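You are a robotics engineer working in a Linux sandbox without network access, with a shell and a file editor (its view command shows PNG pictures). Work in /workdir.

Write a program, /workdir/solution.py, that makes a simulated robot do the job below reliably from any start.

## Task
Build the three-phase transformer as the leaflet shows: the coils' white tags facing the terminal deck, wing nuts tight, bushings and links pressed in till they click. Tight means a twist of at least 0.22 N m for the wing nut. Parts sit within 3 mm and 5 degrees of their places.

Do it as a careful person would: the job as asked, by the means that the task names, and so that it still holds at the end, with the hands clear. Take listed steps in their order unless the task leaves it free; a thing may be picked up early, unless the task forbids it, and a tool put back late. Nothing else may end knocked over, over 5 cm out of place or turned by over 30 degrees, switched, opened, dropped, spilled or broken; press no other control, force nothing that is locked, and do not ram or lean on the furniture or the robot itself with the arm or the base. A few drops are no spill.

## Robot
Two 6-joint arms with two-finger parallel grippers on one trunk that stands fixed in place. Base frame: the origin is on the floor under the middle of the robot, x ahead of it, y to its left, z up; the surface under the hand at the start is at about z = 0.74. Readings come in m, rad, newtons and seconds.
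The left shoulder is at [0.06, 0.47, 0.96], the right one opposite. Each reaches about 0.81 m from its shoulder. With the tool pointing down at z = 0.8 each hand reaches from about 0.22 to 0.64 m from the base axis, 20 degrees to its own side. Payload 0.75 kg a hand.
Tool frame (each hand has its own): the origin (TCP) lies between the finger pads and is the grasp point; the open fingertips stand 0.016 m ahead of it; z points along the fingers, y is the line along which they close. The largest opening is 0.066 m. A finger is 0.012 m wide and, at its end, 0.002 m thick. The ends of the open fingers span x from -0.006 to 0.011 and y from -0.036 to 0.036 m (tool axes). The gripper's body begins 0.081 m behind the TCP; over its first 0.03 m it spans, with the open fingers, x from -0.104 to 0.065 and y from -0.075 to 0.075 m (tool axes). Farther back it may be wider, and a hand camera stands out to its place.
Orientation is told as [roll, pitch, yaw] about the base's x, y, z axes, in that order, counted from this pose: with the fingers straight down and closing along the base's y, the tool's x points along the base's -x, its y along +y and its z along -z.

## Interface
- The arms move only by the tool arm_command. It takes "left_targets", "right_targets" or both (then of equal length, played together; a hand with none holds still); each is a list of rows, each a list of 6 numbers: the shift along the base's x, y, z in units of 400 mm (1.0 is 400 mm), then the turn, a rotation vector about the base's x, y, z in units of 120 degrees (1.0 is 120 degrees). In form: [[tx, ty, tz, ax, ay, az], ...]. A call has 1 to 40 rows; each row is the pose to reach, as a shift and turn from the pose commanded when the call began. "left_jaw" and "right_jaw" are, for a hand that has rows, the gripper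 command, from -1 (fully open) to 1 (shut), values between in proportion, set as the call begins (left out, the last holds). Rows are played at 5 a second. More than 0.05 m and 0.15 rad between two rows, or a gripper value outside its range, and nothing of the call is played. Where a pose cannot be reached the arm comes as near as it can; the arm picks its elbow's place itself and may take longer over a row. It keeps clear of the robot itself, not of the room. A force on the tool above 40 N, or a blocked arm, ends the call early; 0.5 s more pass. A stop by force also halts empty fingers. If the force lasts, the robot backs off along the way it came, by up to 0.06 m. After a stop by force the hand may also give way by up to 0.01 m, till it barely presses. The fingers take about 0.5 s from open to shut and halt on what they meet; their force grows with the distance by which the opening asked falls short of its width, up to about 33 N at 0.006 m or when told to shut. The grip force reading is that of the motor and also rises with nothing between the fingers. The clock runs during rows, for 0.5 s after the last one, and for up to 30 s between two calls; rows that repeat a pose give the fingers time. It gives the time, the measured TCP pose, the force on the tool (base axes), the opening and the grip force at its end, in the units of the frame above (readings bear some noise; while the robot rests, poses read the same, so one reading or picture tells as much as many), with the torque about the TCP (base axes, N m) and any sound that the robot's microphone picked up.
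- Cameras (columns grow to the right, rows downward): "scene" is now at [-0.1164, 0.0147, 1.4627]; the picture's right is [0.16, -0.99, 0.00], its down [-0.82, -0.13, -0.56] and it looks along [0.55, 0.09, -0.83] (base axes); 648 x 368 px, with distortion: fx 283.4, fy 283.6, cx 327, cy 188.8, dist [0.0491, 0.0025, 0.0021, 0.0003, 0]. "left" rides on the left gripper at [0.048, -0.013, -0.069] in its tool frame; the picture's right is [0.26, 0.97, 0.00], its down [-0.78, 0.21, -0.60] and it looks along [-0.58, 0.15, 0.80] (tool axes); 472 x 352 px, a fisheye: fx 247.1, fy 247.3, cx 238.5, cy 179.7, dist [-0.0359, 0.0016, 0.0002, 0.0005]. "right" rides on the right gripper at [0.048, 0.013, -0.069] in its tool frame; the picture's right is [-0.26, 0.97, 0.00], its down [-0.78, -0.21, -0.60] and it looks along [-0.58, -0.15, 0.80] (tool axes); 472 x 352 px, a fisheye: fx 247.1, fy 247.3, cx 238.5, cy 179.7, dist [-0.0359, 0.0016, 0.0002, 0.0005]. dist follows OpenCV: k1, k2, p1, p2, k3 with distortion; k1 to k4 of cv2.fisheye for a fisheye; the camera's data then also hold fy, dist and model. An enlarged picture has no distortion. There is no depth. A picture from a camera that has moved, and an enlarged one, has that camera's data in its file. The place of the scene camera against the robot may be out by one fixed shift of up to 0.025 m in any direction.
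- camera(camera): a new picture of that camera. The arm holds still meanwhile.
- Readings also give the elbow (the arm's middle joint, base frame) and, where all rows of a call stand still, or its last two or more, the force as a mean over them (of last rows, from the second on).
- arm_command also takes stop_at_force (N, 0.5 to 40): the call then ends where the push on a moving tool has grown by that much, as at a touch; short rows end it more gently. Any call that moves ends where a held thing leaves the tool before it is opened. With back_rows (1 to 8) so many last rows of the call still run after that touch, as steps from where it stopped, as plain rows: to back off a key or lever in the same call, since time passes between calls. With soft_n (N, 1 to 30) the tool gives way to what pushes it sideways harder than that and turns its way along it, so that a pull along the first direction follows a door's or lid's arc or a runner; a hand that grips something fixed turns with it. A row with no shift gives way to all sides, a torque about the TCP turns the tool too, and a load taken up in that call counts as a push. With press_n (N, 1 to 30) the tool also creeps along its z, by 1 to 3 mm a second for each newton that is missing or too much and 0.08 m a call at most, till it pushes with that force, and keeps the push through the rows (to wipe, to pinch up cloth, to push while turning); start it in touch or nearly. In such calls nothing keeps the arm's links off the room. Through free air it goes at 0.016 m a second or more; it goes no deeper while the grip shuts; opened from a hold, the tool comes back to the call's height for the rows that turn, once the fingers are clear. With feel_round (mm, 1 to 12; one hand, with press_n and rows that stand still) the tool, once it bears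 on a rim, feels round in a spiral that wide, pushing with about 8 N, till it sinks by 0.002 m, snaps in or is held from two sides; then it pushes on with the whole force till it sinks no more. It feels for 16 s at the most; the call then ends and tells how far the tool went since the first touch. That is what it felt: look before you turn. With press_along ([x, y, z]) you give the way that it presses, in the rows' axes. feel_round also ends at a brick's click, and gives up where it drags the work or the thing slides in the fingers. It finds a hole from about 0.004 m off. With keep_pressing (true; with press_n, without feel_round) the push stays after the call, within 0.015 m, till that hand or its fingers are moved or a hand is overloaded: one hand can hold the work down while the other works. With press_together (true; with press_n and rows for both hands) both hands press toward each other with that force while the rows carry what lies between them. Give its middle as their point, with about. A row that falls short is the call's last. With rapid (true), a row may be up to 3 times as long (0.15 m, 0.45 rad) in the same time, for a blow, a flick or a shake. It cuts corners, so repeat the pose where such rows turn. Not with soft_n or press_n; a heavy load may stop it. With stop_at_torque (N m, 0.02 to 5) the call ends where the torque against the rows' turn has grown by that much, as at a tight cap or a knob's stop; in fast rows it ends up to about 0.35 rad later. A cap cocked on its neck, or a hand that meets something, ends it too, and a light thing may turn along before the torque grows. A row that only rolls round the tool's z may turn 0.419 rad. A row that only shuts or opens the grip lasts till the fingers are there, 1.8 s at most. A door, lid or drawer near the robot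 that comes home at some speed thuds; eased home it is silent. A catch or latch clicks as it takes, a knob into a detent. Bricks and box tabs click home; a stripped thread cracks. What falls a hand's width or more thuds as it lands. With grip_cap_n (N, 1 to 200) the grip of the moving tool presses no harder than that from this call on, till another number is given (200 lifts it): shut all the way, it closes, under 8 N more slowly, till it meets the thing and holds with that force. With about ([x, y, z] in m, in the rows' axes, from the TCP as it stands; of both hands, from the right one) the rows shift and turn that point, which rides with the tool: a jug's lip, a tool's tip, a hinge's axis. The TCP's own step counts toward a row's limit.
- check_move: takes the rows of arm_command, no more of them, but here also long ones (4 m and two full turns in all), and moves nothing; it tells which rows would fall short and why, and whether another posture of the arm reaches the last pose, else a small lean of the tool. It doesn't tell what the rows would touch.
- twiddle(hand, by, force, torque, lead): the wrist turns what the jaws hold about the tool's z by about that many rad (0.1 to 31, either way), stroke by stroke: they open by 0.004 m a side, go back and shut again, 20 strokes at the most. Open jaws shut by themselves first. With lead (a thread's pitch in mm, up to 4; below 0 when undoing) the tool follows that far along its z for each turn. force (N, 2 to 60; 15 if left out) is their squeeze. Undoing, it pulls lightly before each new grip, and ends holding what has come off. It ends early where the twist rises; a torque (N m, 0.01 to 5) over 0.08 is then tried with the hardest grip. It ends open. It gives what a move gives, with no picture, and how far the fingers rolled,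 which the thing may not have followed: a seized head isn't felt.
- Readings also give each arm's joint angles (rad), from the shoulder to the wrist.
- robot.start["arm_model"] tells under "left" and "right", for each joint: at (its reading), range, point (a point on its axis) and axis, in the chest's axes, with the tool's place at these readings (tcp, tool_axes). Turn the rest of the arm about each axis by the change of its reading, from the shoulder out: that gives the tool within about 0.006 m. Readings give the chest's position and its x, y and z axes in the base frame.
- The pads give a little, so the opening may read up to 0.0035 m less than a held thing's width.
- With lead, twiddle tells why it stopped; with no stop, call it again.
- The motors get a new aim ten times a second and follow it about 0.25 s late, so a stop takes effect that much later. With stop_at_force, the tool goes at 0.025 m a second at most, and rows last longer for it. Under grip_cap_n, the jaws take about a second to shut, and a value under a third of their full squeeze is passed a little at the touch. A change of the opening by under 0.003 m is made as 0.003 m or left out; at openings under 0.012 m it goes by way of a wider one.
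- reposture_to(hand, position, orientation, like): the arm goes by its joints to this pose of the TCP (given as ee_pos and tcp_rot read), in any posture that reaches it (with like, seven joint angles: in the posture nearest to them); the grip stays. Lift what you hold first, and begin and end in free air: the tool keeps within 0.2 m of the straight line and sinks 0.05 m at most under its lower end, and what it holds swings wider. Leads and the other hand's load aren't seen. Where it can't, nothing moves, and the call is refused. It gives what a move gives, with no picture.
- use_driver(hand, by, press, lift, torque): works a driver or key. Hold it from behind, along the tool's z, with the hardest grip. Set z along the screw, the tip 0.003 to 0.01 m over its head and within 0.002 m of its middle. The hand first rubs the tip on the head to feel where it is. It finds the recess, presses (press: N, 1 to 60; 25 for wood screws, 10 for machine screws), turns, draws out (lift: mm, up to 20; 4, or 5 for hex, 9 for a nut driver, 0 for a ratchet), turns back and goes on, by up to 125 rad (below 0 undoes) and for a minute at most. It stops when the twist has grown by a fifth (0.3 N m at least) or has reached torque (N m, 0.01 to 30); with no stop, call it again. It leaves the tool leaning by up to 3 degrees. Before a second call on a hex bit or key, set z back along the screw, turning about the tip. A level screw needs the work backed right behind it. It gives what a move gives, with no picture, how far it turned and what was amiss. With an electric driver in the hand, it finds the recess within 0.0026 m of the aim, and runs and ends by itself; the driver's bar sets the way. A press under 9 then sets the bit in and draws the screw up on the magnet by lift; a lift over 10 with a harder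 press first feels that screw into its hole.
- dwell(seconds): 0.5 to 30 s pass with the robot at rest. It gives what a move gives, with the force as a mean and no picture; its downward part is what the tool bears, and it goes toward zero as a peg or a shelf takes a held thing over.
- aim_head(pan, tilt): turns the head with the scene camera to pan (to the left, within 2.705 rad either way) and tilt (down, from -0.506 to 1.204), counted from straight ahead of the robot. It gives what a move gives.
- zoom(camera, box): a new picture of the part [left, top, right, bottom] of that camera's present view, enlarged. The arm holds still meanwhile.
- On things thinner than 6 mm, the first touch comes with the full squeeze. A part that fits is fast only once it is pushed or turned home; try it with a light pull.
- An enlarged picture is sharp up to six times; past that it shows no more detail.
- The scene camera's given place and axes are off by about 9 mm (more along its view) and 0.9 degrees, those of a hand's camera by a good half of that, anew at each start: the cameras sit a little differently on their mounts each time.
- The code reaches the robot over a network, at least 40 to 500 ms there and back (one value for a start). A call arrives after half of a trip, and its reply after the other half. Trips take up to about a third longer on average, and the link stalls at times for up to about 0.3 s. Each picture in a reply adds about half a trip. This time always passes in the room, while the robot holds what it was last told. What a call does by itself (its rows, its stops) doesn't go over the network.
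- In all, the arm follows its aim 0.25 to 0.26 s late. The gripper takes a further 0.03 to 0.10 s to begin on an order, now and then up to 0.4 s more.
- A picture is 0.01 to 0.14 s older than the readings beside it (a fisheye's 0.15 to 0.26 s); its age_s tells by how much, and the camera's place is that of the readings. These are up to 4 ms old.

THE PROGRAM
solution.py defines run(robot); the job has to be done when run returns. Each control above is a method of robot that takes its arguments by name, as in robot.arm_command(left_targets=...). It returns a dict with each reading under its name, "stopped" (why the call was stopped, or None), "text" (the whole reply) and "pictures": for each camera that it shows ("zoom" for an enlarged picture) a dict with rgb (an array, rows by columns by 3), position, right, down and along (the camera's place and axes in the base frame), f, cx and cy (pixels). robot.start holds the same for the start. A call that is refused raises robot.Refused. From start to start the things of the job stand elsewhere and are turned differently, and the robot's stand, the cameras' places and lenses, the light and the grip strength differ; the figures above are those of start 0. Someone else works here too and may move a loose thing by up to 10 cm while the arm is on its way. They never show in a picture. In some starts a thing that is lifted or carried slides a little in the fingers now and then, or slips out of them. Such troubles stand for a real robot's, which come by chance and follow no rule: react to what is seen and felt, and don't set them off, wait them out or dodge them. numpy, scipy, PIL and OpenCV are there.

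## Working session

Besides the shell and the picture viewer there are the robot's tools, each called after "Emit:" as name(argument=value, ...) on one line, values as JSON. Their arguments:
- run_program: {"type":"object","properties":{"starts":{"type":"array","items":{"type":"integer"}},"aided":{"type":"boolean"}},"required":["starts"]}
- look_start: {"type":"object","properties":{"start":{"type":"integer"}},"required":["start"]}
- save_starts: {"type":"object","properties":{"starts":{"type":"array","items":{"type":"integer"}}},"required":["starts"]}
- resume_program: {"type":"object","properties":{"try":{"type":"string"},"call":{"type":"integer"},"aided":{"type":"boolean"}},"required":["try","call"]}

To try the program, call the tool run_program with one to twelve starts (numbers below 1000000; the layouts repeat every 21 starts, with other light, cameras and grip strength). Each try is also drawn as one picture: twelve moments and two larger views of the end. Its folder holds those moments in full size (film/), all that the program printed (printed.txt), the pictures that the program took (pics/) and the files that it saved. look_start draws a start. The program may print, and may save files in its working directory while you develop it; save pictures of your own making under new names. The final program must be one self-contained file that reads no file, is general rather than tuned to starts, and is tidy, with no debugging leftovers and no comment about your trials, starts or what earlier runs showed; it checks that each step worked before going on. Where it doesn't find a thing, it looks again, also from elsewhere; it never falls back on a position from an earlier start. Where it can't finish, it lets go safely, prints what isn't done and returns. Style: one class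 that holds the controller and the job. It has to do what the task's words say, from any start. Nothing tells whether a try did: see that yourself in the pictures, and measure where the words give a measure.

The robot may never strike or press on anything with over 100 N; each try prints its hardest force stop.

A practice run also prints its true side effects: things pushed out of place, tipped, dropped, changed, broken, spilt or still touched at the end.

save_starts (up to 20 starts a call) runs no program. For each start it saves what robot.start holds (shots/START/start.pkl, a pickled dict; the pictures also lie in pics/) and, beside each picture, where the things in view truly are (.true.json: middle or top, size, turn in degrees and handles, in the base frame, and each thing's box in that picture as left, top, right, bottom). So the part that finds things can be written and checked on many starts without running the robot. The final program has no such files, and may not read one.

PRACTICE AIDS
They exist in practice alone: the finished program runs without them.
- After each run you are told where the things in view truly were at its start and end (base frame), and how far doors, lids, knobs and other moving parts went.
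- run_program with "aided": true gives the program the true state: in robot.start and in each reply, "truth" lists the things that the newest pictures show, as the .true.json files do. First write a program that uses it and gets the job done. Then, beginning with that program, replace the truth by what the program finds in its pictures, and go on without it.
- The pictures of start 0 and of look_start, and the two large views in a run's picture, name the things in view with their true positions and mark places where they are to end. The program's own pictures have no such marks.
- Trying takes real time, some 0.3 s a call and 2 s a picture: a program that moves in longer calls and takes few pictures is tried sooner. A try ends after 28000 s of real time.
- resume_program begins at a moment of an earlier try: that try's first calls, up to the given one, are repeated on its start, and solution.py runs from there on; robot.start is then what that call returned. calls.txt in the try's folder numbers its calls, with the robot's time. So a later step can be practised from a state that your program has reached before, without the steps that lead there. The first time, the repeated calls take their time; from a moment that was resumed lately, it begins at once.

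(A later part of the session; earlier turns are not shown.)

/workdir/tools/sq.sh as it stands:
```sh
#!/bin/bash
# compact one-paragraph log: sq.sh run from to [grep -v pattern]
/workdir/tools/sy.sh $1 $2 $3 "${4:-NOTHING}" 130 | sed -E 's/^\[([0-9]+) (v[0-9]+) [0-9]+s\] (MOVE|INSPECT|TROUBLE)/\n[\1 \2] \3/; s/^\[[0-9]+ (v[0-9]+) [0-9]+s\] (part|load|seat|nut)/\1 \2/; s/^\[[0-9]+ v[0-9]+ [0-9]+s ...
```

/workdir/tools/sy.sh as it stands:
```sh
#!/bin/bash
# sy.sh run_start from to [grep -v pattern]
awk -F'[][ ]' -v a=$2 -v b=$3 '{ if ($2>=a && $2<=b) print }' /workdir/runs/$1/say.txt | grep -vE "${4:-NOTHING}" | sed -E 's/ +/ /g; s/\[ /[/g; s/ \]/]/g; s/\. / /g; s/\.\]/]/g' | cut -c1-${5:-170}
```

```bash
cd /workdir && cat src/control.py
```

```text
class TransformerBuilder:
    """Drives the two arms and builds the transformer."""

    def __init__(self, robot):
        self.robot = robot
        self.troubles = (RuntimeError, robot.Refused)
        self.lenses = robot.start["pictures"]
        self.gains = {}
        self.scene_fix = pose()
        self.base = None
        self.fixtures = [PLATFORM]
        self.parts = []
        self.seats = seats_in_order()
        self.top = None
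        self.sightings = []
        self.sounds = []
        self.phantoms = []
        self.reserved = []
        self.doubts = {kind: np.zeros(len(grips_of(kind).costs)) for kind in KIT if kind != "rest"}
        self.random = np.random.default_rng(0)
        self.arms = [SimpleNamespace(hand=hand, offsets=np.zeros(6), strength=SHOULDER_STRENGTH, held=None, grip=None,
                                     hold=0.0, mount=None, lens=None) for hand in SIDE]
        self.take_readings(robot.start)
        for arm in self.arms:
            arm.command = arm.motors - droop(arm.hand, arm.motors)[0]
            arm.lean = np.zeros(6)

    # ------------------------------------------------------------ readings

    def call(self, name, **arguments):
        reply = getattr(self.robot, name)(**arguments)
        if "left_ee_pos" in reply:
            self.take_readings(reply)
        if reply.get("heard"):
            self.sounds.append(reply["heard"])
        return reply

    def take_readings(self, reply):
        for arm in self.arms:
            hand = arm.hand
            arm.motors = np.delete(reply[hand + "_joint angles"], 2)
            rotation = Rotation.from_euler("xyz", reply[hand + "_tcp_rot"]).as_matrix() @ DOWN
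            self.fit_motors(arm, pose(reply[hand + "_ee_pos"], rotation), 0.0006)
            arm.opening = reply[hand + "_width"]
            arm.force, arm.torque = np.array(reply[hand + "_ft_force"]), np.array(reply[hand + "_torque"])

    @staticmethod
    def fit_motors(arm, reported, spread):
        """Refine the joint angles, known to within spread, by a reported tool pose."""
        now, rates = chain(arm.hand, arm.motors)[0], jacobian(arm.hand, arm.motors)
        weighted = rates.T @ belief(0.12, 0.03)
        arm.motors = arm.motors + np.linalg.solve(weighted @ rates + np.eye(6) / spread ** 2,
                                                  weighted @ offset(reported, now, now[:3, 3]))

    @staticmethod
    def joints(arm):
        return arm.motors + arm.offsets

    def tool(self, arm):
        return chain(arm.hand, self.joints(arm))[0]

    @staticmethod
    def load(arm):
        return WEIGHTS.get(arm.held.kind, 0.0) if arm.held else 0.0

    def overtaxed(self, arm, q, spare=0.0):
        """Whether in this posture the shoulder can hold and lower the load, but not raise it."""
        return self.load(arm) > 0 and strain(q, self.load(arm)) > arm.strength - spare

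    # ------------------------------------------------------------ moving

    def follow(self, arm, path, press=0.0, touching=False, rest=1, **options):
        """Drive the joints through these angles, allowing for droop and friction and bearing down with press newtons.

        Returns the reason for an early stop, or None.
        """
        hand, load, commands, stopped = arm.hand, self.load(arm), [], None
        first = before = self.joints(arm)
        for q in path:
            bent, play = droop(hand, q, load - press)
            if not press:
                arm.lean = np.where(np.abs(q - before) > 3e-4, np.sign(q - before), arm.lean)
            last = commands[-1] if commands else arm.command
            commands += joint_steps(hand, last, q - arm.offsets - bent + arm.lean * play, 0.048, 0.14)
            before = q
        commands += commands[-1:] * rest
        while commands and not stopped:
            origin, batch, commands = chain(hand, arm.command)[0], commands[:40], commands[40:]
            rows = [offset(chain(hand, c)[0], origin, origin[:3, 3]) / ROW_UNITS for c in batch]
            stopped = self.call("arm_command", **{hand + "_targets": np.array(rows).tolist()}, **options)["stopped"]
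            arm.command = batch[-1]
        now = self.joints(arm)
        bent, play = droop(hand, now, load)
        if stopped:
            arm.command, arm.lean = arm.motors - bent, np.zeros(6)
        elif not touching:
            driven = (np.abs(now - first) > 0.003) & (arm.lean != 0)
            arm.command = np.where(driven, arm.motors - bent + arm.lean * play, arm.command)
        if load and now[1] - path[-1][1] > 0.03 and (not stopped or "blocked" in stopped):
            arm.strength = np.clip(strain(now, load) - 0.3, SHOULDER_STRENGTH - 1.2, arm.strength)
        if arm.held and (arm.opening < 0.5 * arm.hold or "left the tool" in (stopped or "")):
            self.forget(arm.held)
            arm.held = None
            raise RuntimeError("the part slipped out of the fingers")
        return stopped

    def line(self, arm, goal, stride=0.012):
        """Joint angles along the straight way to a pose; None where it leaves the arm's reach.

        Where the shoulder is too weak to rise, the elbow keeps the height and the tool strays outward.
        """
        hand, start, path = arm.hand, self.tool(arm), [self.joints(arm)]
        span = offset(goal, start, start[:3, 3])
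        count = int(max(np.linalg.norm(span[:3]) / stride, np.linalg.norm(span[3:]) / 0.1)) + 1
        for i in range(count):
            tool = between(start, goal, (i + 1) / count)
            q = solve_arm(hand, tool)
            held = shoulder_held(hand, q, path[-1][1])
            path.append(held if q[1] < path[-1][1] and self.overtaxed(arm, held) else q)
            if np.isinf(awkwardness(hand, np.array([tool, chain(hand, path[-1])[0]]), 0.12)).any():
                return None
        return path[1:]

    def glide(self, arm, goal, stride=0.012, **options):
        """Move straight to a pose; True if nothing stopped the arm."""
        path = self.line(arm, goal, stride)
        return path is not None and not self.follow(arm, path, **options)

    def settle(self, arm, goal, tolerance):
        """Move to a pose and correct what is left, a few times at most; True if it ends within twice the tolerance."""
        for _ in range(3):
            self.glide(arm, goal, 0.005)
            miss = np.linalg.norm((goal - self.tool(arm))[:3, 3])
            if miss < tolerance:
                break
        return miss < 2 * tolerance

    def set_jaws(self, arm, opening):
        jaw = float(np.clip(1 - opening / 0.033, -1, 1))
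        self.call("arm_command", **{arm.hand + "_targets": [[0.0] * 6] * 2, arm.hand + "_jaw": jaw})

    # ------------------------------------------------------------ finding a way

    def things(self, without=None):
        """Every shape that stands in the room, with its pose."""
        held = [arm.held for arm in self.arms]
        parts = [p for p in self.parts if p is not without and not any(p is h for h in held)]
        return self.fixtures + [(BASE, self.base)] + [(SHAPES[p.kind], p.where) for p in parts]

    @staticmethod
    def room(arm, q, opening, things, limit, load=None):
        """How clear the gripper, the forearm and a load's points stay of these things, and of the table."""
        points, margins = gripper_skin(arm.hand, int(np.ceil(opening / MM / 2)) * 2)
        if load is not None:
            points, margins = np.vstack([points, load]), np.r_[margins, np.full(len(load), 0.002)]
        tool, joints, _ = chain(arm.hand, q)
        points = apply(tool, points)
        above = (points[:, 2] - TABLE - margins).min()
        if above < -0.01:
            return above, above
        forearm = clearance(np.linspace(joints[2], joints[3], 12), np.full(12, 0.035), things, limit)
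        return clearance(points, margins, things, forearm), above

    def way_test(self, arm, ends, room):
        """A test of whether the way between two postures keeps that room from things, or less of it near the ends."""
        hand, things = arm.hand, self.things()
        load = apply(arm.grip, skin_of(arm.held.kind)) if arm.held else None

        def room_at(q):
            return min(self.room(arm, q, arm.opening, things, room, load))

        gaps = [(chain(hand, q)[0][:3, 3], room_at(q)) for q in ends]

        def free(first, last):
            steps = joint_steps(hand, first, last, 0.014, 0.08)
            if last[1] < first[1] - 0.003 and any(self.overtaxed(arm, q) for q in [first] + steps):
                return False
            for q in steps:
                place = chain(hand, q)[0][:3, 3]
                wanted = min(gap - 0.001 + 0.1 * np.linalg.norm(place - end) for end, gap in gaps)
                if room_at(q) < min(wanted, 0.9 * room):
                    return False
            return True

        return free

    def route(self, arm, goal, room):
        """Joint angles along a free way to a posture; None if none is found."""
        start = self.joints(arm)
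        free = self.way_test(arm, (start, goal), room)

        def raised(q, lift, fold, jitter=0.0):
            step = [0, -lift - 0.5 * fold, fold, 0, 0, 0] + jitter * self.random.normal(size=6)
            if self.overtaxed(arm, start):
                step[1:3] = 0, -lift
            return permitted(q + step)

        ways = [(0, 0, 0), (0.1, 0, 0), (0.2, 0, 0), (0.33, 0, 0), (0.15, 0.3, 0), (0.3, 0.3, 0), (0.45, 0.1, 0), (0.3, 0.6, 0)]
        ways += [(self.random.uniform(0.05, 0.6), self.random.uniform(-0.2, 0.7), 0.08) for _ in range(35)]
        exits, entries = [], []
        for way in ways:
            out, into = (raised(q, *way) if way[0] else q for q in (start, goal))
            new_exits = [out] if free(start, out) else []
            new_entries = [into] if free(into, goal) else []
            pairs = list(product(new_exits, entries)) + list(product(exits + new_exits, new_entries))
            exits, entries = exits + new_exits, entries + new_entries
            for out, into in pairs[-6:]:
                if free(out, into):
                    legs = [(start, out), (out, into), (into, goal)]
                    return [q for a, b in legs if a is not b for q in joint_steps(arm.hand, a, b) + [b]]
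        return None

    def travel(self, arm, goal, room=0.012):
        """Go to a posture through free air, if need be with less room to spare; True on arrival."""
        path = self.route(arm, goal, room) or self.route(arm, goal, room / 3)
        return path is not None and not self.follow(arm, path, rest=0)

    def parked(self, arm):
        return np.abs(PARKED[arm.hand] - self.joints(arm)).max() < 0.15

    def park(self, arm):
        goal = PARKED[arm.hand]
        if self.parked(arm):
            return True
        if self.base is None:
            return not self.follow(arm, joint_steps(arm.hand, self.joints(arm), goal))
        return self.travel(arm, goal)

    # ------------------------------------------------------------ looking

    def scene_view(self, points):
        """An enlarged picture of these points from the head."""
        lens = self.lenses["scene"]
        box = frame_box(lens, self.scene_fix @ camera_pose(lens), points)
        picture = self.call("zoom", camera="scene", box=box.tolist())["pictures"]["zoom"]
        if "scene" not in self.gains:
            self.gains["scene"] = table_gains(picture["rgb"])
        return make_view(picture, self.scene_fix @ camera_pose(picture), self.gains["scene"])

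    def hand_view(self, arm, points):
        """An enlarged picture of these points from the hand."""
        box = frame_box(self.lenses[arm.hand], self.tool(arm) @ arm.lens, points)
        picture = self.call("zoom", camera=arm.hand, box=box.tolist())["pictures"]["zoom"]
        self.fit_motors(arm, camera_pose(picture) @ inverse(arm.mount), 0.02)
        return make_view(picture, self.tool(arm) @ arm.lens, self.gains[arm.hand])

    def blockers(self, without=None):
        """What may hide an outline: the parts, the fingers and what they hold."""
        found = [(body, where, 0.001) for body, where in self.things(without)[len(self.fixtures):]]
        for arm in self.arms:
            found.append((fingers_shape(round(arm.opening / MM)), self.tool(arm), 0.001))
            if arm.held and arm.held is not without:
                found.append((SHAPES[arm.held.kind], self.tool(arm) @ arm.grip, 0.002))
        return [entry for entry in found if entry[0] is not without]

    # ------------------------------------------------------------ calibration

    def calibrate_lens(self, arm, opening):
        """Find where the hand's camera truly sits, by the fingers in its picture."""
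        self.follow(arm, [self.joints(arm)], rest=0)
        self.set_jaws(arm, opening)
        picture = self.call("zoom", camera=arm.hand, box=[118, 70, 358, 290])["pictures"]["zoom"]
        before = chain(arm.hand, arm.motors)[0]
        self.call("dwell", seconds=0.5)
        arm.mount = inverse(between(before, chain(arm.hand, arm.motors)[0], 0.5)) @ camera_pose(picture)
        self.gains[arm.hand] = table_gains(self.lenses[arm.hand]["rgb"])
        view, fingers = make_view(picture, arm.mount, self.gains[arm.hand]), shape(*finger_pieces(arm.opening))
        starts = [slide(view, fingers, pose(depth * arm.mount[:3, 2]), 0.014)[0] for depth in np.arange(-4, 5) * 0.004]
        found = max((refine([view], fingers, start, pose(), belief(5, 0.5), (), (14, 10, 6, 4, 3, 3)) for start in starts),
                    key=lambda fit: fit.score)
        arm.lens = inverse(found.where) @ arm.mount
        return found.score

    def sight_base(self, arm, radius):
        """Look at the base from the hand and keep the sighting for the calibration."""
        view = self.hand_view(arm, apply(self.base, BASE.corners * 1.15))
        others, where = self.blockers(BASE), self.base
        for reach in (radius, radius / 4):
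            where = slide(view, BASE, where, reach, others)[0]
        found = refine([view], BASE, where, where, belief(20, 4), others, (12, 10, 8, 6, 4, 3, 3))
        if found.score > 0.55 and found.support > 120:
            self.sightings.append((arm, arm.motors, inverse(found.where) @ self.tool(arm)))
            self.fit_offsets()
        return found

    def fit_offsets(self):
        """Fit the joints' zero errors and the base's place to all sightings."""
        guess = self.base

        def placed(x):
            return pose((*(guess[:2, 3] + x[:2]), TABLE), spin(2, x[2] + turn_of(guess)[2]))

        def misses(x):
            offsets, rows = dict(zip(SIDE, x[3:].reshape(2, 6))), []
            for arm, motors, tool_in_base in self.sightings:
                tool = chain(arm.hand, motors + offsets[arm.hand])[0]
                rows.append(offset(placed(x) @ tool_in_base, tool, tool[:3, 3]) / ([0.0006] * 3 + [0.003] * 3))
            return np.r_[np.ravel(rows), x / np.r_[0.03, 0.03, 0.1, np.tile([0.01, 0.02, 0.02, 0.06, 0.06, 0.1], 2)]]

        start = np.r_[np.zeros(3), self.arms[0].offsets, self.arms[1].offsets]
        best = least_squares(misses, start, loss="soft_l1", f_scale=2.0, x_scale=0.01).x
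        self.base = placed(best)
        for arm, offsets in zip(self.arms, best[3:].reshape(2, 6)):
            arm.offsets = offsets

    def outlooks(self, arm, point, tilts):
        """Postures, with the tool's tilt in this range, from which the hand's camera looks at the point."""
        side, things, found = SIDE[arm.hand], self.things(), []
        for _ in range(1500):
            heading, tilt, roll, distance = self.random.uniform((-0.5, tilts[0], -0.5, 0.18), (1.7, tilts[1], 0.5, 0.3))
            rotation = spin(2, side * heading) @ spin(1, -tilt) @ spin(0, roll) @ DOWN
            sight = rotation @ arm.lens[:3, :3] @ unit(np.r_[self.random.uniform((-0.35, -0.4), (0.35, 0.0)), 1])
            tool = pose(point - distance * sight - rotation @ arm.lens[:3, 3], rotation)
            q = solve_arm(arm.hand, tool)
            if awkwardness(arm.hand, tool) < 1.0 and min(self.room(arm, q, WIDEST, things, 0.04)) > 0.035:
                found.append(q)
        return np.array(found)

    def calibrate_arm(self, arm):
        """Look at the base with the wrist in postures as unlike as may be."""
        self.set_jaws(arm, WIDEST)
        found = self.outlooks(arm, apply(self.base, (-0.04, 0, 0.05)), (-0.1, 1.1))
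        chosen = [found[np.argmin(np.linalg.norm(found - found.mean(0), axis=1))]]
        while len(chosen) < 8:
            chosen.append(found[np.argmax(np.linalg.norm(found[:, None] - np.array(chosen), axis=2).min(1))])
        for q in chosen[:1] + sorted(chosen[1:], key=lambda q: q[3]):
            if self.travel(arm, q, 0.035):
                self.sight_base(arm, 0.012 if self.sighted(arm) > 1 else 0.035)
        return self.sighted(arm) >= 4

    def sighted(self, arm):
        return sum(entry[0] is arm for entry in self.sightings)
```

```bash
cd /workdir/tools && grep -n "MOVE yoke\|MOVE nut" ../runs/027_start6/say.txt | cut -c1-170 | head -24; ./sq.sh 027_start6 560 800 | cut -c1-1200 | head -40
```

```text
2:[59 v25 110s] MOVE yoke right slide 3.6 [ 653. -141.  751.] h12t29 [ -8. -29.   0.] w42 gain 0.04
17:[77 v28 168s] MOVE yoke right slide 3.7 [ 647. -161.  749.] h-6t33 [-7. -7.  0.] w43 gain 0.02
30:[93 v31 192s] MOVE nut right rough 0.4 [ 679. -267.  747.] h66t41F h-54t41F [ 346. -149.  748.] w36 a0 M10.5/12.2
43:[110 v36 234s] MOVE yoke right slide 3.6 [ 642. -165.  750.] h6t27 [  -0. -150.    0.] w44 gain 0.03
346:[481 v150 907s] MOVE yoke right slide 4.4 [ 650. -276.  753.] h84t40 [ -36. -135.    0.] w5 gain 0.18
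348:[484 v151 921s] MOVE yoke right slide 4.5 [ 649. -266.  753.] h45t28 [ -36. -135.    0.] w7 gain 0.18
350:[487 v152 926s] MOVE yoke right slide 1.8 [ 650. -258.  751.] h13t18 [ -36. -135.    0.] w43 gain 0.18
377:[517 v155 964s] MOVE yoke right slide 2.1 [ 624. -365.  751.] h-17t9 [  -0. -150.    0.] w43 gain 0.15
405:[548 v158 1003s] MOVE yoke right slide 2.4 [ 633. -505.  751.] h10t8 [-130.    0.    0.] w43 gain 0.12
407:[551 v159 1007s] MOVE yoke right slide 2.3 [ 634. -493.  751.] h174t2F [-130.    0.    0.] w44 gain 0.13
427:[574 v162 1036s] MOVE yoke right seat d24 L15 16.2 [ 559. -491.  752.] h-73t45 h76t47 [580.  22. 876.] w24 a0 M11.7/12.2
445:[605 v177 1083s] MOVE yoke left seat d0 L0 4.9 [305.   2. 754.] h-90t57 h-90t55 [579.  22. 852.] w24 a0 M11.1/12.2
447:[609 v178 1096s] MOVE yoke left seat d0 L0 5.1 [302.  -8. 753.] h-89t57 h-90t55 [579.  22. 852.] w24 a0 M11.3/12.2
449:[612 v179 1098s] MOVE yoke left seat d0 L0 5.3 [305. -17. 753.] h-89t57 h-90t55 [579.  22. 852.] w24 a0 M11.5/12.2
453:[617 v181 1102s] MOVE yoke left seat d0 L0 5.1 [301.  -9. 752.] h-90t56 h-90t55 [579.  22. 852.] w24 a0 M11.3/12.2
569:[756 v225 1253s] MOVE yoke left seat d0 L0 5.9 [415. 321. 753.] h122t53 h-90t55 [579.  22. 852.] w24 a0 M11.3/12.2
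597:[800 v254 1306s] MOVE yoke left rough 0.6 [463. 320. 752.] h55t16F h55t16F [395. 209. 752.] w21 a0 M10.2/12.2
610:[818 v261 1350s] MOVE yoke left rough 0.5 [394. 201. 753.] h-150t29 h-165t29 [397. 270. 753.] w21 a0 M10.9/12.2
623:[836 v268 1372s] MOVE yoke left rough 0.4 [393. 261. 752.] h38t14 h53t14 [395. 209. 752.] w21 a0 M9.3/12.2
636:[854 v275 1400s] MOVE yoke left rough 0.3 [400. 200. 753.] h85t10F h130t10F [390. 243. 752.] w21 a0 M10.7/12.2
649:[872 v282 1427s] MOVE yoke left rough 0.6 [397. 236. 753.] h119t7F h119t7F [350. 223. 753.] w20 a0 M10.3/12.2
662:[890 v289 1447s] MOVE yoke left rough 0.4 [359. 221. 752.] h-154t17F h176t17F [393. 228. 752.] w21 a0 M9.8/12.2
675:[908 v296 1473s] MOVE yoke left rough 0.6 [400. 226. 753.] h-177t15 h-162t15 [351. 225. 755.] w21 a0 M10.7/12.2
688:[926 v303 1499s] MOVE yoke left rough 0.5 [358. 217. 753.] h84t26 h54t26 [395. 209. 755.] w21 a0 M10.2/12.2
push 15.04 [-9.5 -1.6 -5.7] [-3 2 -12] F [13 0 19] w43.0; push 15.04 [-19.8 -1.1 -5.6] [-2 5 -8] F [13 -1 17] w42.8; push 15.04 [-25.5 -0.9 -5.6] [-2 3 -16] F [12 -1 19] w43.0; push 15.04 [-36.7 -0.6 -5.6] [-2 4 -16] F [11 -1 18] w43.0; push 15.04 [-44.1 0.1 -5.5] [-2 7 -16] F [10 -1 17] w43.0; push 15.04 [-52.3 0.5 -5.5] [-1 3 -16] F [12 -2 19] w43.0; push 15.04 [-60.9 0.1 -5.4] [-1 8 -11] F [10 -1 20] w43.0; push 15.04 [-69 0.5 -5.2] [-1 3 -14] F [11 -1 19] w43.0; push 15.04 [-79.1 0.7 -5.4] [-0 5 -15] F [11 -1 19] w43.0; push 15.04 [-103.7 0.5 -24.1] [-2 65 4] F [-1 0 3] w43.0; g [-1.3 0.2 -2.9] [-0 6 2] F [0 -0 -4] w43.0; g [-0.9 -0.3 -0.7] [0 -0 5] F [-0 0 -2] w43.0; v162 part yoke 0.45/191 [30.1 1 -0.9] [-0.9 1.5 21.3]; 
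[574 v162] MOVE yoke right seat d24 L15 16.2 [559 -491 752] h-73t45 h76t47 [580 22 876] w24 a0 M11.7/12.2; v163 part yoke 0.61/255 [-2.8 -6.9 -2.8] [0.2 -4.1 1.4]; g [0.5 -1.4 0.4] [-6 -1 -4] F [1 -0 2] w35.9; v164 part yoke 0.55/218 [-0.3 2.3 1.2] [0.1 0.6 -0.2]; g [-2.3 2 -0.9] [0 3 7] F [-3 -0 2] w35.9; g [-0.2 0.8 -1.4] [2 -1 0] F [-3 -1 2] w35.9; shut w 20.7 g 33.0 T [-0.02 -0.16 0.07]; g [0.9 -1.3 0.7] [-3 -3 -7] F [5 1 -10] w20.7; v166 load False 0.31 10 [0 0 0] [0 0 0]; 
[585 v166] TROUBLE yoke: the part does not sit right in the fingers; put away, strength 12.2; v168 load True 0.41 10 [2.3 1.7 -7.1] [-5.2 1.5 5.5]; g [2.7 2.4 2] [9 -1 -1] F [-2 -3 -2] w20.7; g [0.9 0 2.3] [9 3 -3] F [0 -1 3] w20.7; g [1.2 -1.7 -2.9] [-5 -3 -9] F [3 3 -4] w38.6; v169 part yoke 0.41/213 [3.7 1.8 -4.4] [-1.9 -1.6 -1.5]; g [1.3 0.3 -0.9] [-4 1 6] F [2 4 -4] w54.7; SURVEY missing []; 
[605 v177] MOVE yoke left seat d0 L0 4.9 [305 2 754] h-90t57 h-90t55 [579 22 852] w24 a0 M11.1/12.2; v178 part yoke 0.41/198 [-2.5 -9.6 -1.3] [0.1 0 1.6]; 
[609 v178] MOVE yoke left seat d0 L0 5.1 [302 -8 753] h-89t57 h-90t55 [579 22 852] w24 a0 M11.3/12.2; v179 part yoke 0.54/198 [2.7 -9.5 -2.1] [0 0.2 -0.2]; 
[612 v179] MOVE yoke left seat d0 L0 5.3 [305 -17 753] h-89t57 h-90t55 [579 22 852] w24 a0 M11.5/12.2; v180 part yoke 0.45/198 [-3.1 5.8 -1] [0.6 0.8 -0]; g [2 0.5 -1.6] [3 1 1] F [-1 1 2] w40.0; v181 part yoke 0.51/198 [-0.5 2.6 1.8] [0.5 0.5 -0.3]; 
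[617 v181] MOVE yoke left seat d0 L0 5.1 [301 -9 752] h-90t56 h-90t55 [579 22 852] w24 a0 M11.3/12.2; v182 part yoke 0.47/198 [0.6 -2.2 -0.1] [-0 0.1 0.3]; g [-2 1.9 -2.8] [0 0 -8] F [-1 3 2] w40.0; v183 part yoke 0.49/210 [3 -0.5 2.5] [-0.2 0.7 0]; g [1.1 -0.1 -0.8] [4 7 4] F [-2 3 2] w40.0; shut w 20.7 g 33.2 T [0.1 0.05 -0.09]; g [-2.7 -3.4 4.5] [-19 -7 -8] F [3 -4 -10] w20.7; v185 load True 0.49 10 [-0.2 0.1 -2.2] [2.1 -0.5 -1.8]; v187 load True 0.56 6 [-0.3 -2.9 0.8] [1.9 0 -2.1]; g [2.9 2.4 -2.9] [-3 13 11] F [3 0 2] w20.7; v189 load True 0.67 6 [2.9 -0.3 -5.6] [-0.4 -0 -1.3]; v190 seat 0.00/0 [0 0 0] [0 0 0]; g [1.9 1.1 2.9] [-3 -16 -8] F [-8 4 -5] w20.7; g [1.4 1.3 2.5] [-7 7 6] F [7 -2 4] w20.7; g [1.3 1.4 2.2] [-7 1 7] F [6 -2 7] w20.7; g [1.6 1.5 12] [-20 1 9] F [0 3 10] w20.7; press from 35.5; push 3 [1.2 1.4 35.8] [-8 7 12] F [0 0 5] w20.7; push 6 [0.3 1.7 35.9] [-5 8 8] F [-2 1 4] w20.7; press False to 35.8; g [1.8 0.3 -1.7] [0 10 10] F [-3 2 1] w20.7; v192 load True 0.68 6 [0.1 -0.4 -0.3] [0.3 -0 -0.3]; v193 seat 0.00/0 [0 0 0] [0 0 0]; g [-0 1.3 2.1] [-3 2 1] F [3 1 5] w20.7; g [0.2 -0.5 2.7] [5 -14 -5] F [-8 6 -3] w20.7; g [0.9 -1.4 12.3] [-17 -11 -3] F [-9 6 6] w2
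0.7; press from 35.8; push 3 [-0 -1 35.5] [-11 0 5] F [9 -6 4] w20.7; push 6 [-1.1 -0.4 35.5] [-8 -2 0] F [2 -3 5] w20.7; press False to 35.3; g [0.4 -1.8 -2.1] [-2 -2 4] F [-2 0 -2] w20.7; v195 load True 0.68 6 [-0.6 -0 -0.3] [0.3 0 0.1]; v196 seat 0.00/0 [0 0 0] [0 0 0]; g [-0.1 -0.9 3.1] [2 -13 -10] F [-7 4 -4] w20.7; g [-0.5 -0.5 12.7] [-13 -6 -4] F [-2 2 8] w20.7; press from 36.2; push 3 [-1.3 0.3 36] [-5 18 6] F [-2 1 2] w20.7; push 6 [-1.7 0.4 36] [-4 16 3] F [-3 2 4] w20.7; press False to 35.6; g [-1.1 -1.8 -1.8] [-0 15 -3] F [-5 4 -3] w20.7; v198 load True 0.66 6 [0 -0 -0.1] [0.1 -0.3 0.3]; v199 seat 0.00/0 [0 0 0] [0 0 0]; g [-3 -1.2 2.4] [-1 -1 -14] F [-9 4 -2] w20.7; g [1.4 -2.2 3] [-4 -1 2] F [-7 5 -3] w20.7; g [1.4 -2 2.9] [-10 -2 1] F [7 -4 6] w20.7; g [0.6 -1.6 12.7] [-23 -11 6] F [1 0 8] w20.7; press from 36.2; push 3 [-1.3 0.5 35.8] [-9 -4 7] F [6 -6 7] w20.7; push 6 [-2.3 1.7 35.9] [-2 3 2] F [-3 2 6] w20.7; press False to 35.4; g [-1.9 1.7 -1.4] [13 -1 2] F [-7 4 -4] w20.7; v201 load True 0.66 6 [-0.3 -0 -0.3] [-0.4 -0 -0.4]; v202 seat 0.00/0 [0 0 0] [0 0 0]; g [-0.5 0.2 2.6] [2 -5 -5] F [-9 6 -0] w20.7; g [1.9 -1.3 12.4] [-25 1 9] F [-1 4 11] w20.7; press from 
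35.9; push 3 [0.9 -0.8 35.8] [-21 2 10] F [8 -4 7] w20.7; push 6 [0.2 0.2 35.8] [-18 8 6] F [0 0 7] w20.7; press False to 35.6; g [0.5 -1.2 -1.5] [-7 4 4] F [-6 2 -2] w20.7; v204 load True 0.69 6 [-0.5 -0.1 0.2] [0.4 0 0.2]; v205 seat 0.00/0 [0 0 0] [0 0 0]; g [-0.6 -1.1 2.9] [1 -5 -5] F [-3 2 1] w20.7; g [-0.2 -1.3 2.9] [-8 -2 -2] F [-0 0 7] w20.7; g [-0.3 -1.2 2.9] [-8 -2 -2] F [3 -1 8] w20.7; g [-0 -1.2 12.8] [-20 -1 -1] F [-1 2 13] w20.7; press from 36.3; push 3 [-0.9 -0 36.1] [-4 9 1] F [-3 0 6] w20.7; push 6 [-1 0.1 36] [-4 9 1] F [1 -2 9] w20.7; press False to 35.9; g [2.1 -2.2 -1.4] [6 1 -2] F [-10 6 0] w20.7; v207 load True 0.7 6 [0.2 -0 -0.5] [-0.3 -0 -0.3]; v208 seat 0.00/0 [0 0 0] [0 0 0]; g [0.5 -0.9 2.5] [-10 3 0] F [4 -4 8] w20.7; g [0.3 -0.9 2.5] [-8 -3 1] F [6 -3 10] w20.7; g [0.2 -0.9 2.5] [-1 7 2] F [0 0 4] w20.7; g [0.2 -0.7 12.2] [-22 0 -1] F [-6 6 15] w20.7; press from 35.7; push 3 [0.1 -0.7 35.8] [-18 4 1] F [-0 -1 12] w20.7; push 6 [-0 -0.7 35.8] [-16 4 1] F [1 -2 11] w20.7; press False to 35.7; g [0.8 -0.9 -1.6] [-5 1 -2] F [-5 2 3] w20.7; v210 load True 0.68 6 [-0.3 -0.1 0.3] [0.1 0.3 0.1]; v211 seat 0.00/0 [0 0 0] [0 0 0]; g [0 1.2 2.3] [-2 -5 -2] F [1 2 
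12] w20.7; g [1.1 0.4 2.5] [3 5 4] F [-9 6 6] w20.7; g [1 0.5 2.3] [-4 0 2] F [0 2 12] w20.7; g [2.1 -0.4 12.2] [-18 -2 4] F [-4 6 19] w20.7; press from 35.7; push 3 [1.2 -0.3 35.8] [-17 -6 7] F [6 -5 13] w20.7; push 6 [0.9 -0.3 35.7] [-14 -4 7] F [1 -2 14] w20.7; press False to 35.6; g [1.8 -2.6 -2] [-14 -2 6] F [-1 -2 7] w20.7; v213 load True 0.68 6 [-0.4 0.2 -0.7] [0.9 0 0.2]; v214 seat 0.00/0 [0 0 0] [0 0 0]; g [-1.7 -1.2 2.7] [-11 5 -3] F [6 -4 13] w20.7; g [-1.1 -1.8 2.6] [-5 17 4] F [-9 6 9] w20.7; g [-1.3 -1.5 2.7] [-5 7 4] F [2 -1 14] w20.7; g [0.9 -3.1 12.7] [-20 -4 1] F [-9 5 19] w20.9; press from 36.2; push 3 [0.9 -3.1 36.3] [-15 1 2] F [-2 -1 15] w20.7; push 6 [0.7 -3.1 36.3] [-11 -3 2] F [8 -6 15] w20.7; press False to 36.2; g [0.5 -0.3 -11.8] [13 5 -1] F [-5 1 3] w20.7; g [-0.2 0.4 -11.4] [19 -0 -10] F [-8 4 -3] w20.7; g [-0.7 1 -9.7] [12 7 -3] F [-8 3 -6] w20.7; 
[736 v214] TROUBLE yoke: the part does not go in; put away, strength 12.2; v216 load True 0.43 10 [4.6 2.9 -0.6] [-6.2 0 9.8]; g [1.4 -2 4] [0 -10 3] F [6 -4 -10] w20.7; g [-0.4 -0.7 -1.7] [4 6 -3] F [-5 2 -2] w20.7; g [1.5 0.5 -4.7] [-12 -7 -8] F [-4 4 1] w38.6; v217 part yoke 0.50/198 [-4.7 2.1 0.8] [-0.1 0.1 3.1]; glide False err [-20.5 29 -27.7] [0 0 0] F [1 -2 -0] w54.7; g [0.5 -0.4 -1] [8 2 -4] F [-6 4 1] w54.7; SURVEY missing []; 
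[756 v225] MOVE yoke left seat d0 L0 5.9 [415 321 753] h122t53 h-90t55 [579 22 852] w24 a0 M11.3/12.2; v226 part yoke 0.44/198 [-0 -2.6 -0.7] [0.8 0.2 -1.4]; g [1.7 0.4 1.8] [-2 -5 7] F [5 -4 -2] w39.8; v227 part yoke 0.42/205 [-5.9 -1 -3.4] [-0.3 -0.4 1.4]; g [-0.9 0.4 -0] [-1 3 -2] F [5 -4 -3] w39.8; shut w 20.7 g 33.3 T [0.21 0.24 -0.05]; g [-2.1 1 4.3] [9 12 6] F [4 -3 -9] w20.7; v229 load True 0.54 10 [3.4 -0.5 -7.4] [-4.2 -1.7 6.1]; v231 load True 0.6 6 [-2.8 1.2 3.4] [1.7 -0.1 -0.6]; glide False err [-7 0.7 84.8] [-29 -52 -17] F [-1 2 -5] w20.7; v233 load True 0.6 6 [-0 -0.2 0.1] [-0 0 0.1]; v234 seat 0.00/0 [0 0 0] [0 0 0]; glide False err [-8.6 1.9 89.1] [-30 -55 -18] F [-1 2 -5] w20.7; glide False err [0 -0 -12] [0 0 0] F [-1 2 -5] w20.7; glide False err [0 -0 -12] [0 0 0] F [-1 2 -5] w20.7; glide False err [0 -0 -12] [0 0 0] F [-1 2 -5] w20.7; 
[773 v234] TROUBLE yoke: the hand did not rise; put away, strength 12.2; v236 load True 0.52 10 [1 -0.4 -2.6] [1.8 -0 -3.6]; g [0.9 -0.7 5.4] [-3 -1 -6] F [7 -0 -10] w20.7; g [-0.4 -0.4 2.5] [-11 -0 -5] F [-7 2 7] w20.7; g [-0.8 -1 -5.8] [5 -11 13] F [-6 0 2] w38.6; v237 part yoke 0.55/198 [-3.6 -3.6 -0.3] [-0.2 0.1 0.9]; glide False err [-31.6 -16.9 -27.3] [0 0 0] F [-2 0 0] w54.7; glide False err [-18.9 -10.1 -16.4] [0 0 0] F [-2 0 0] w54.7; SURVEY missing []; 
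[792 v246] INSPECT yoke False 0.31 [0 0 0] [0 0 0] []; SURVEY missing []; 
[800 v254] MOVE yoke left rough 0.6 [463 320 752] h55t16F h55t16F [395 209 752] w21 a0 M10.2/12.2; 
```

```bash
cd /workdir/tools && cat vw.py ov.py | cut -c1-200; python vw.py 027_start6 162,163,165,166,178,183,186,187,188,189,190,230 4 0.75
```

```text
"""vw.py run first last [cols] [scale] [raw]: montage of logged views with the best fit drawn in"""
from lib import *
V=pickle.load(open(f'../runs/{sys.argv[1]}/views.pkl','rb')); ims=[]; labs=[]
idx=[i for part in sys.argv[2].split(',') for i in (range(int(part.split('-')[0]),int(part.split('-')[-1])+1))]
cols=int(sys.argv[3]) if len(sys.argv)>3 else 4; sc=float(sys.argv[4]) if len(sys.argv)>4 else 0.7
for i in idx:
    if i>=len(V): break
    r=V[i]; rgb=cv2.imdecode(r['rgb'],1); v=SimpleNamespace(rgb=(rgb/255).astype(np.float32),where=r['where'],f=r['f'],centre=r['centre'],size=np.array(rgb.shape[1::-1]),blurred={})
    items=[]; lab=f"{i} {r['camera'][0]}"
    if r['fits'] and len(sys.argv)<=5:
        f=max(r['fits'],key=lambda f:f[2]); oth=[(fingers_shape(round(o/MM)),t,0.001) for o,t in zip(r['openings'],r['tools'])]
        items=[(BASE if f[0]=='base' else SHAPES[f[0]],f[1],oth)]; lab+=f' {f[0]} {f[2]:.2f}'
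    im=overlay(v,items,1)
    if im.shape[1]>472: im=im[:,88:560]
    ims.append(im); labs.append(lab)
mont(ims,cols,'../v/t0.png',labs,sc)
"""ov.py run idx,.. : believed fingers/parts/base drawn into logged views"""
from lib import *
V=pickle.load(open(f'../runs/{sys.argv[1]}/views.pkl','rb')); ims=[]; labs=[]
idx=[i for part in sys.argv[2].split(',') for i in (range(int(part.split('-')[0]),int(part.split('-')[-1])+1))]
cols=int(sys.argv[3]) if len(sys.argv)>3 else 2; sc=float(sys.argv[4]) if len(sys.argv)>4 else 1
for i in idx:
    r=V[i]; rgb=cv2.imdecode(r['rgb'],1); v=SimpleNamespace(rgb=(rgb/255).astype(np.float32),where=r['where'],f=r['f'],centre=r['centre'],size=np.array(rgb.shape[1::-1]),blurred={})
    items=[(BASE,r['base'])]+[(fingers_shape(round(o/MM)),t) for o,t in zip(r['openings'],r['tools'])]+[(SHAPES[h[0]],t@h[1]) for h,t in zip(r['held'],r['tools']) if h]
    items+=[(SHAPES[p['kind']],p['where']) for p in r['parts']]
    ims.append(overlay(v,items,1)); labs.append(str(i))
mont(ims,cols,'../v/t0.png',labs,sc)
```

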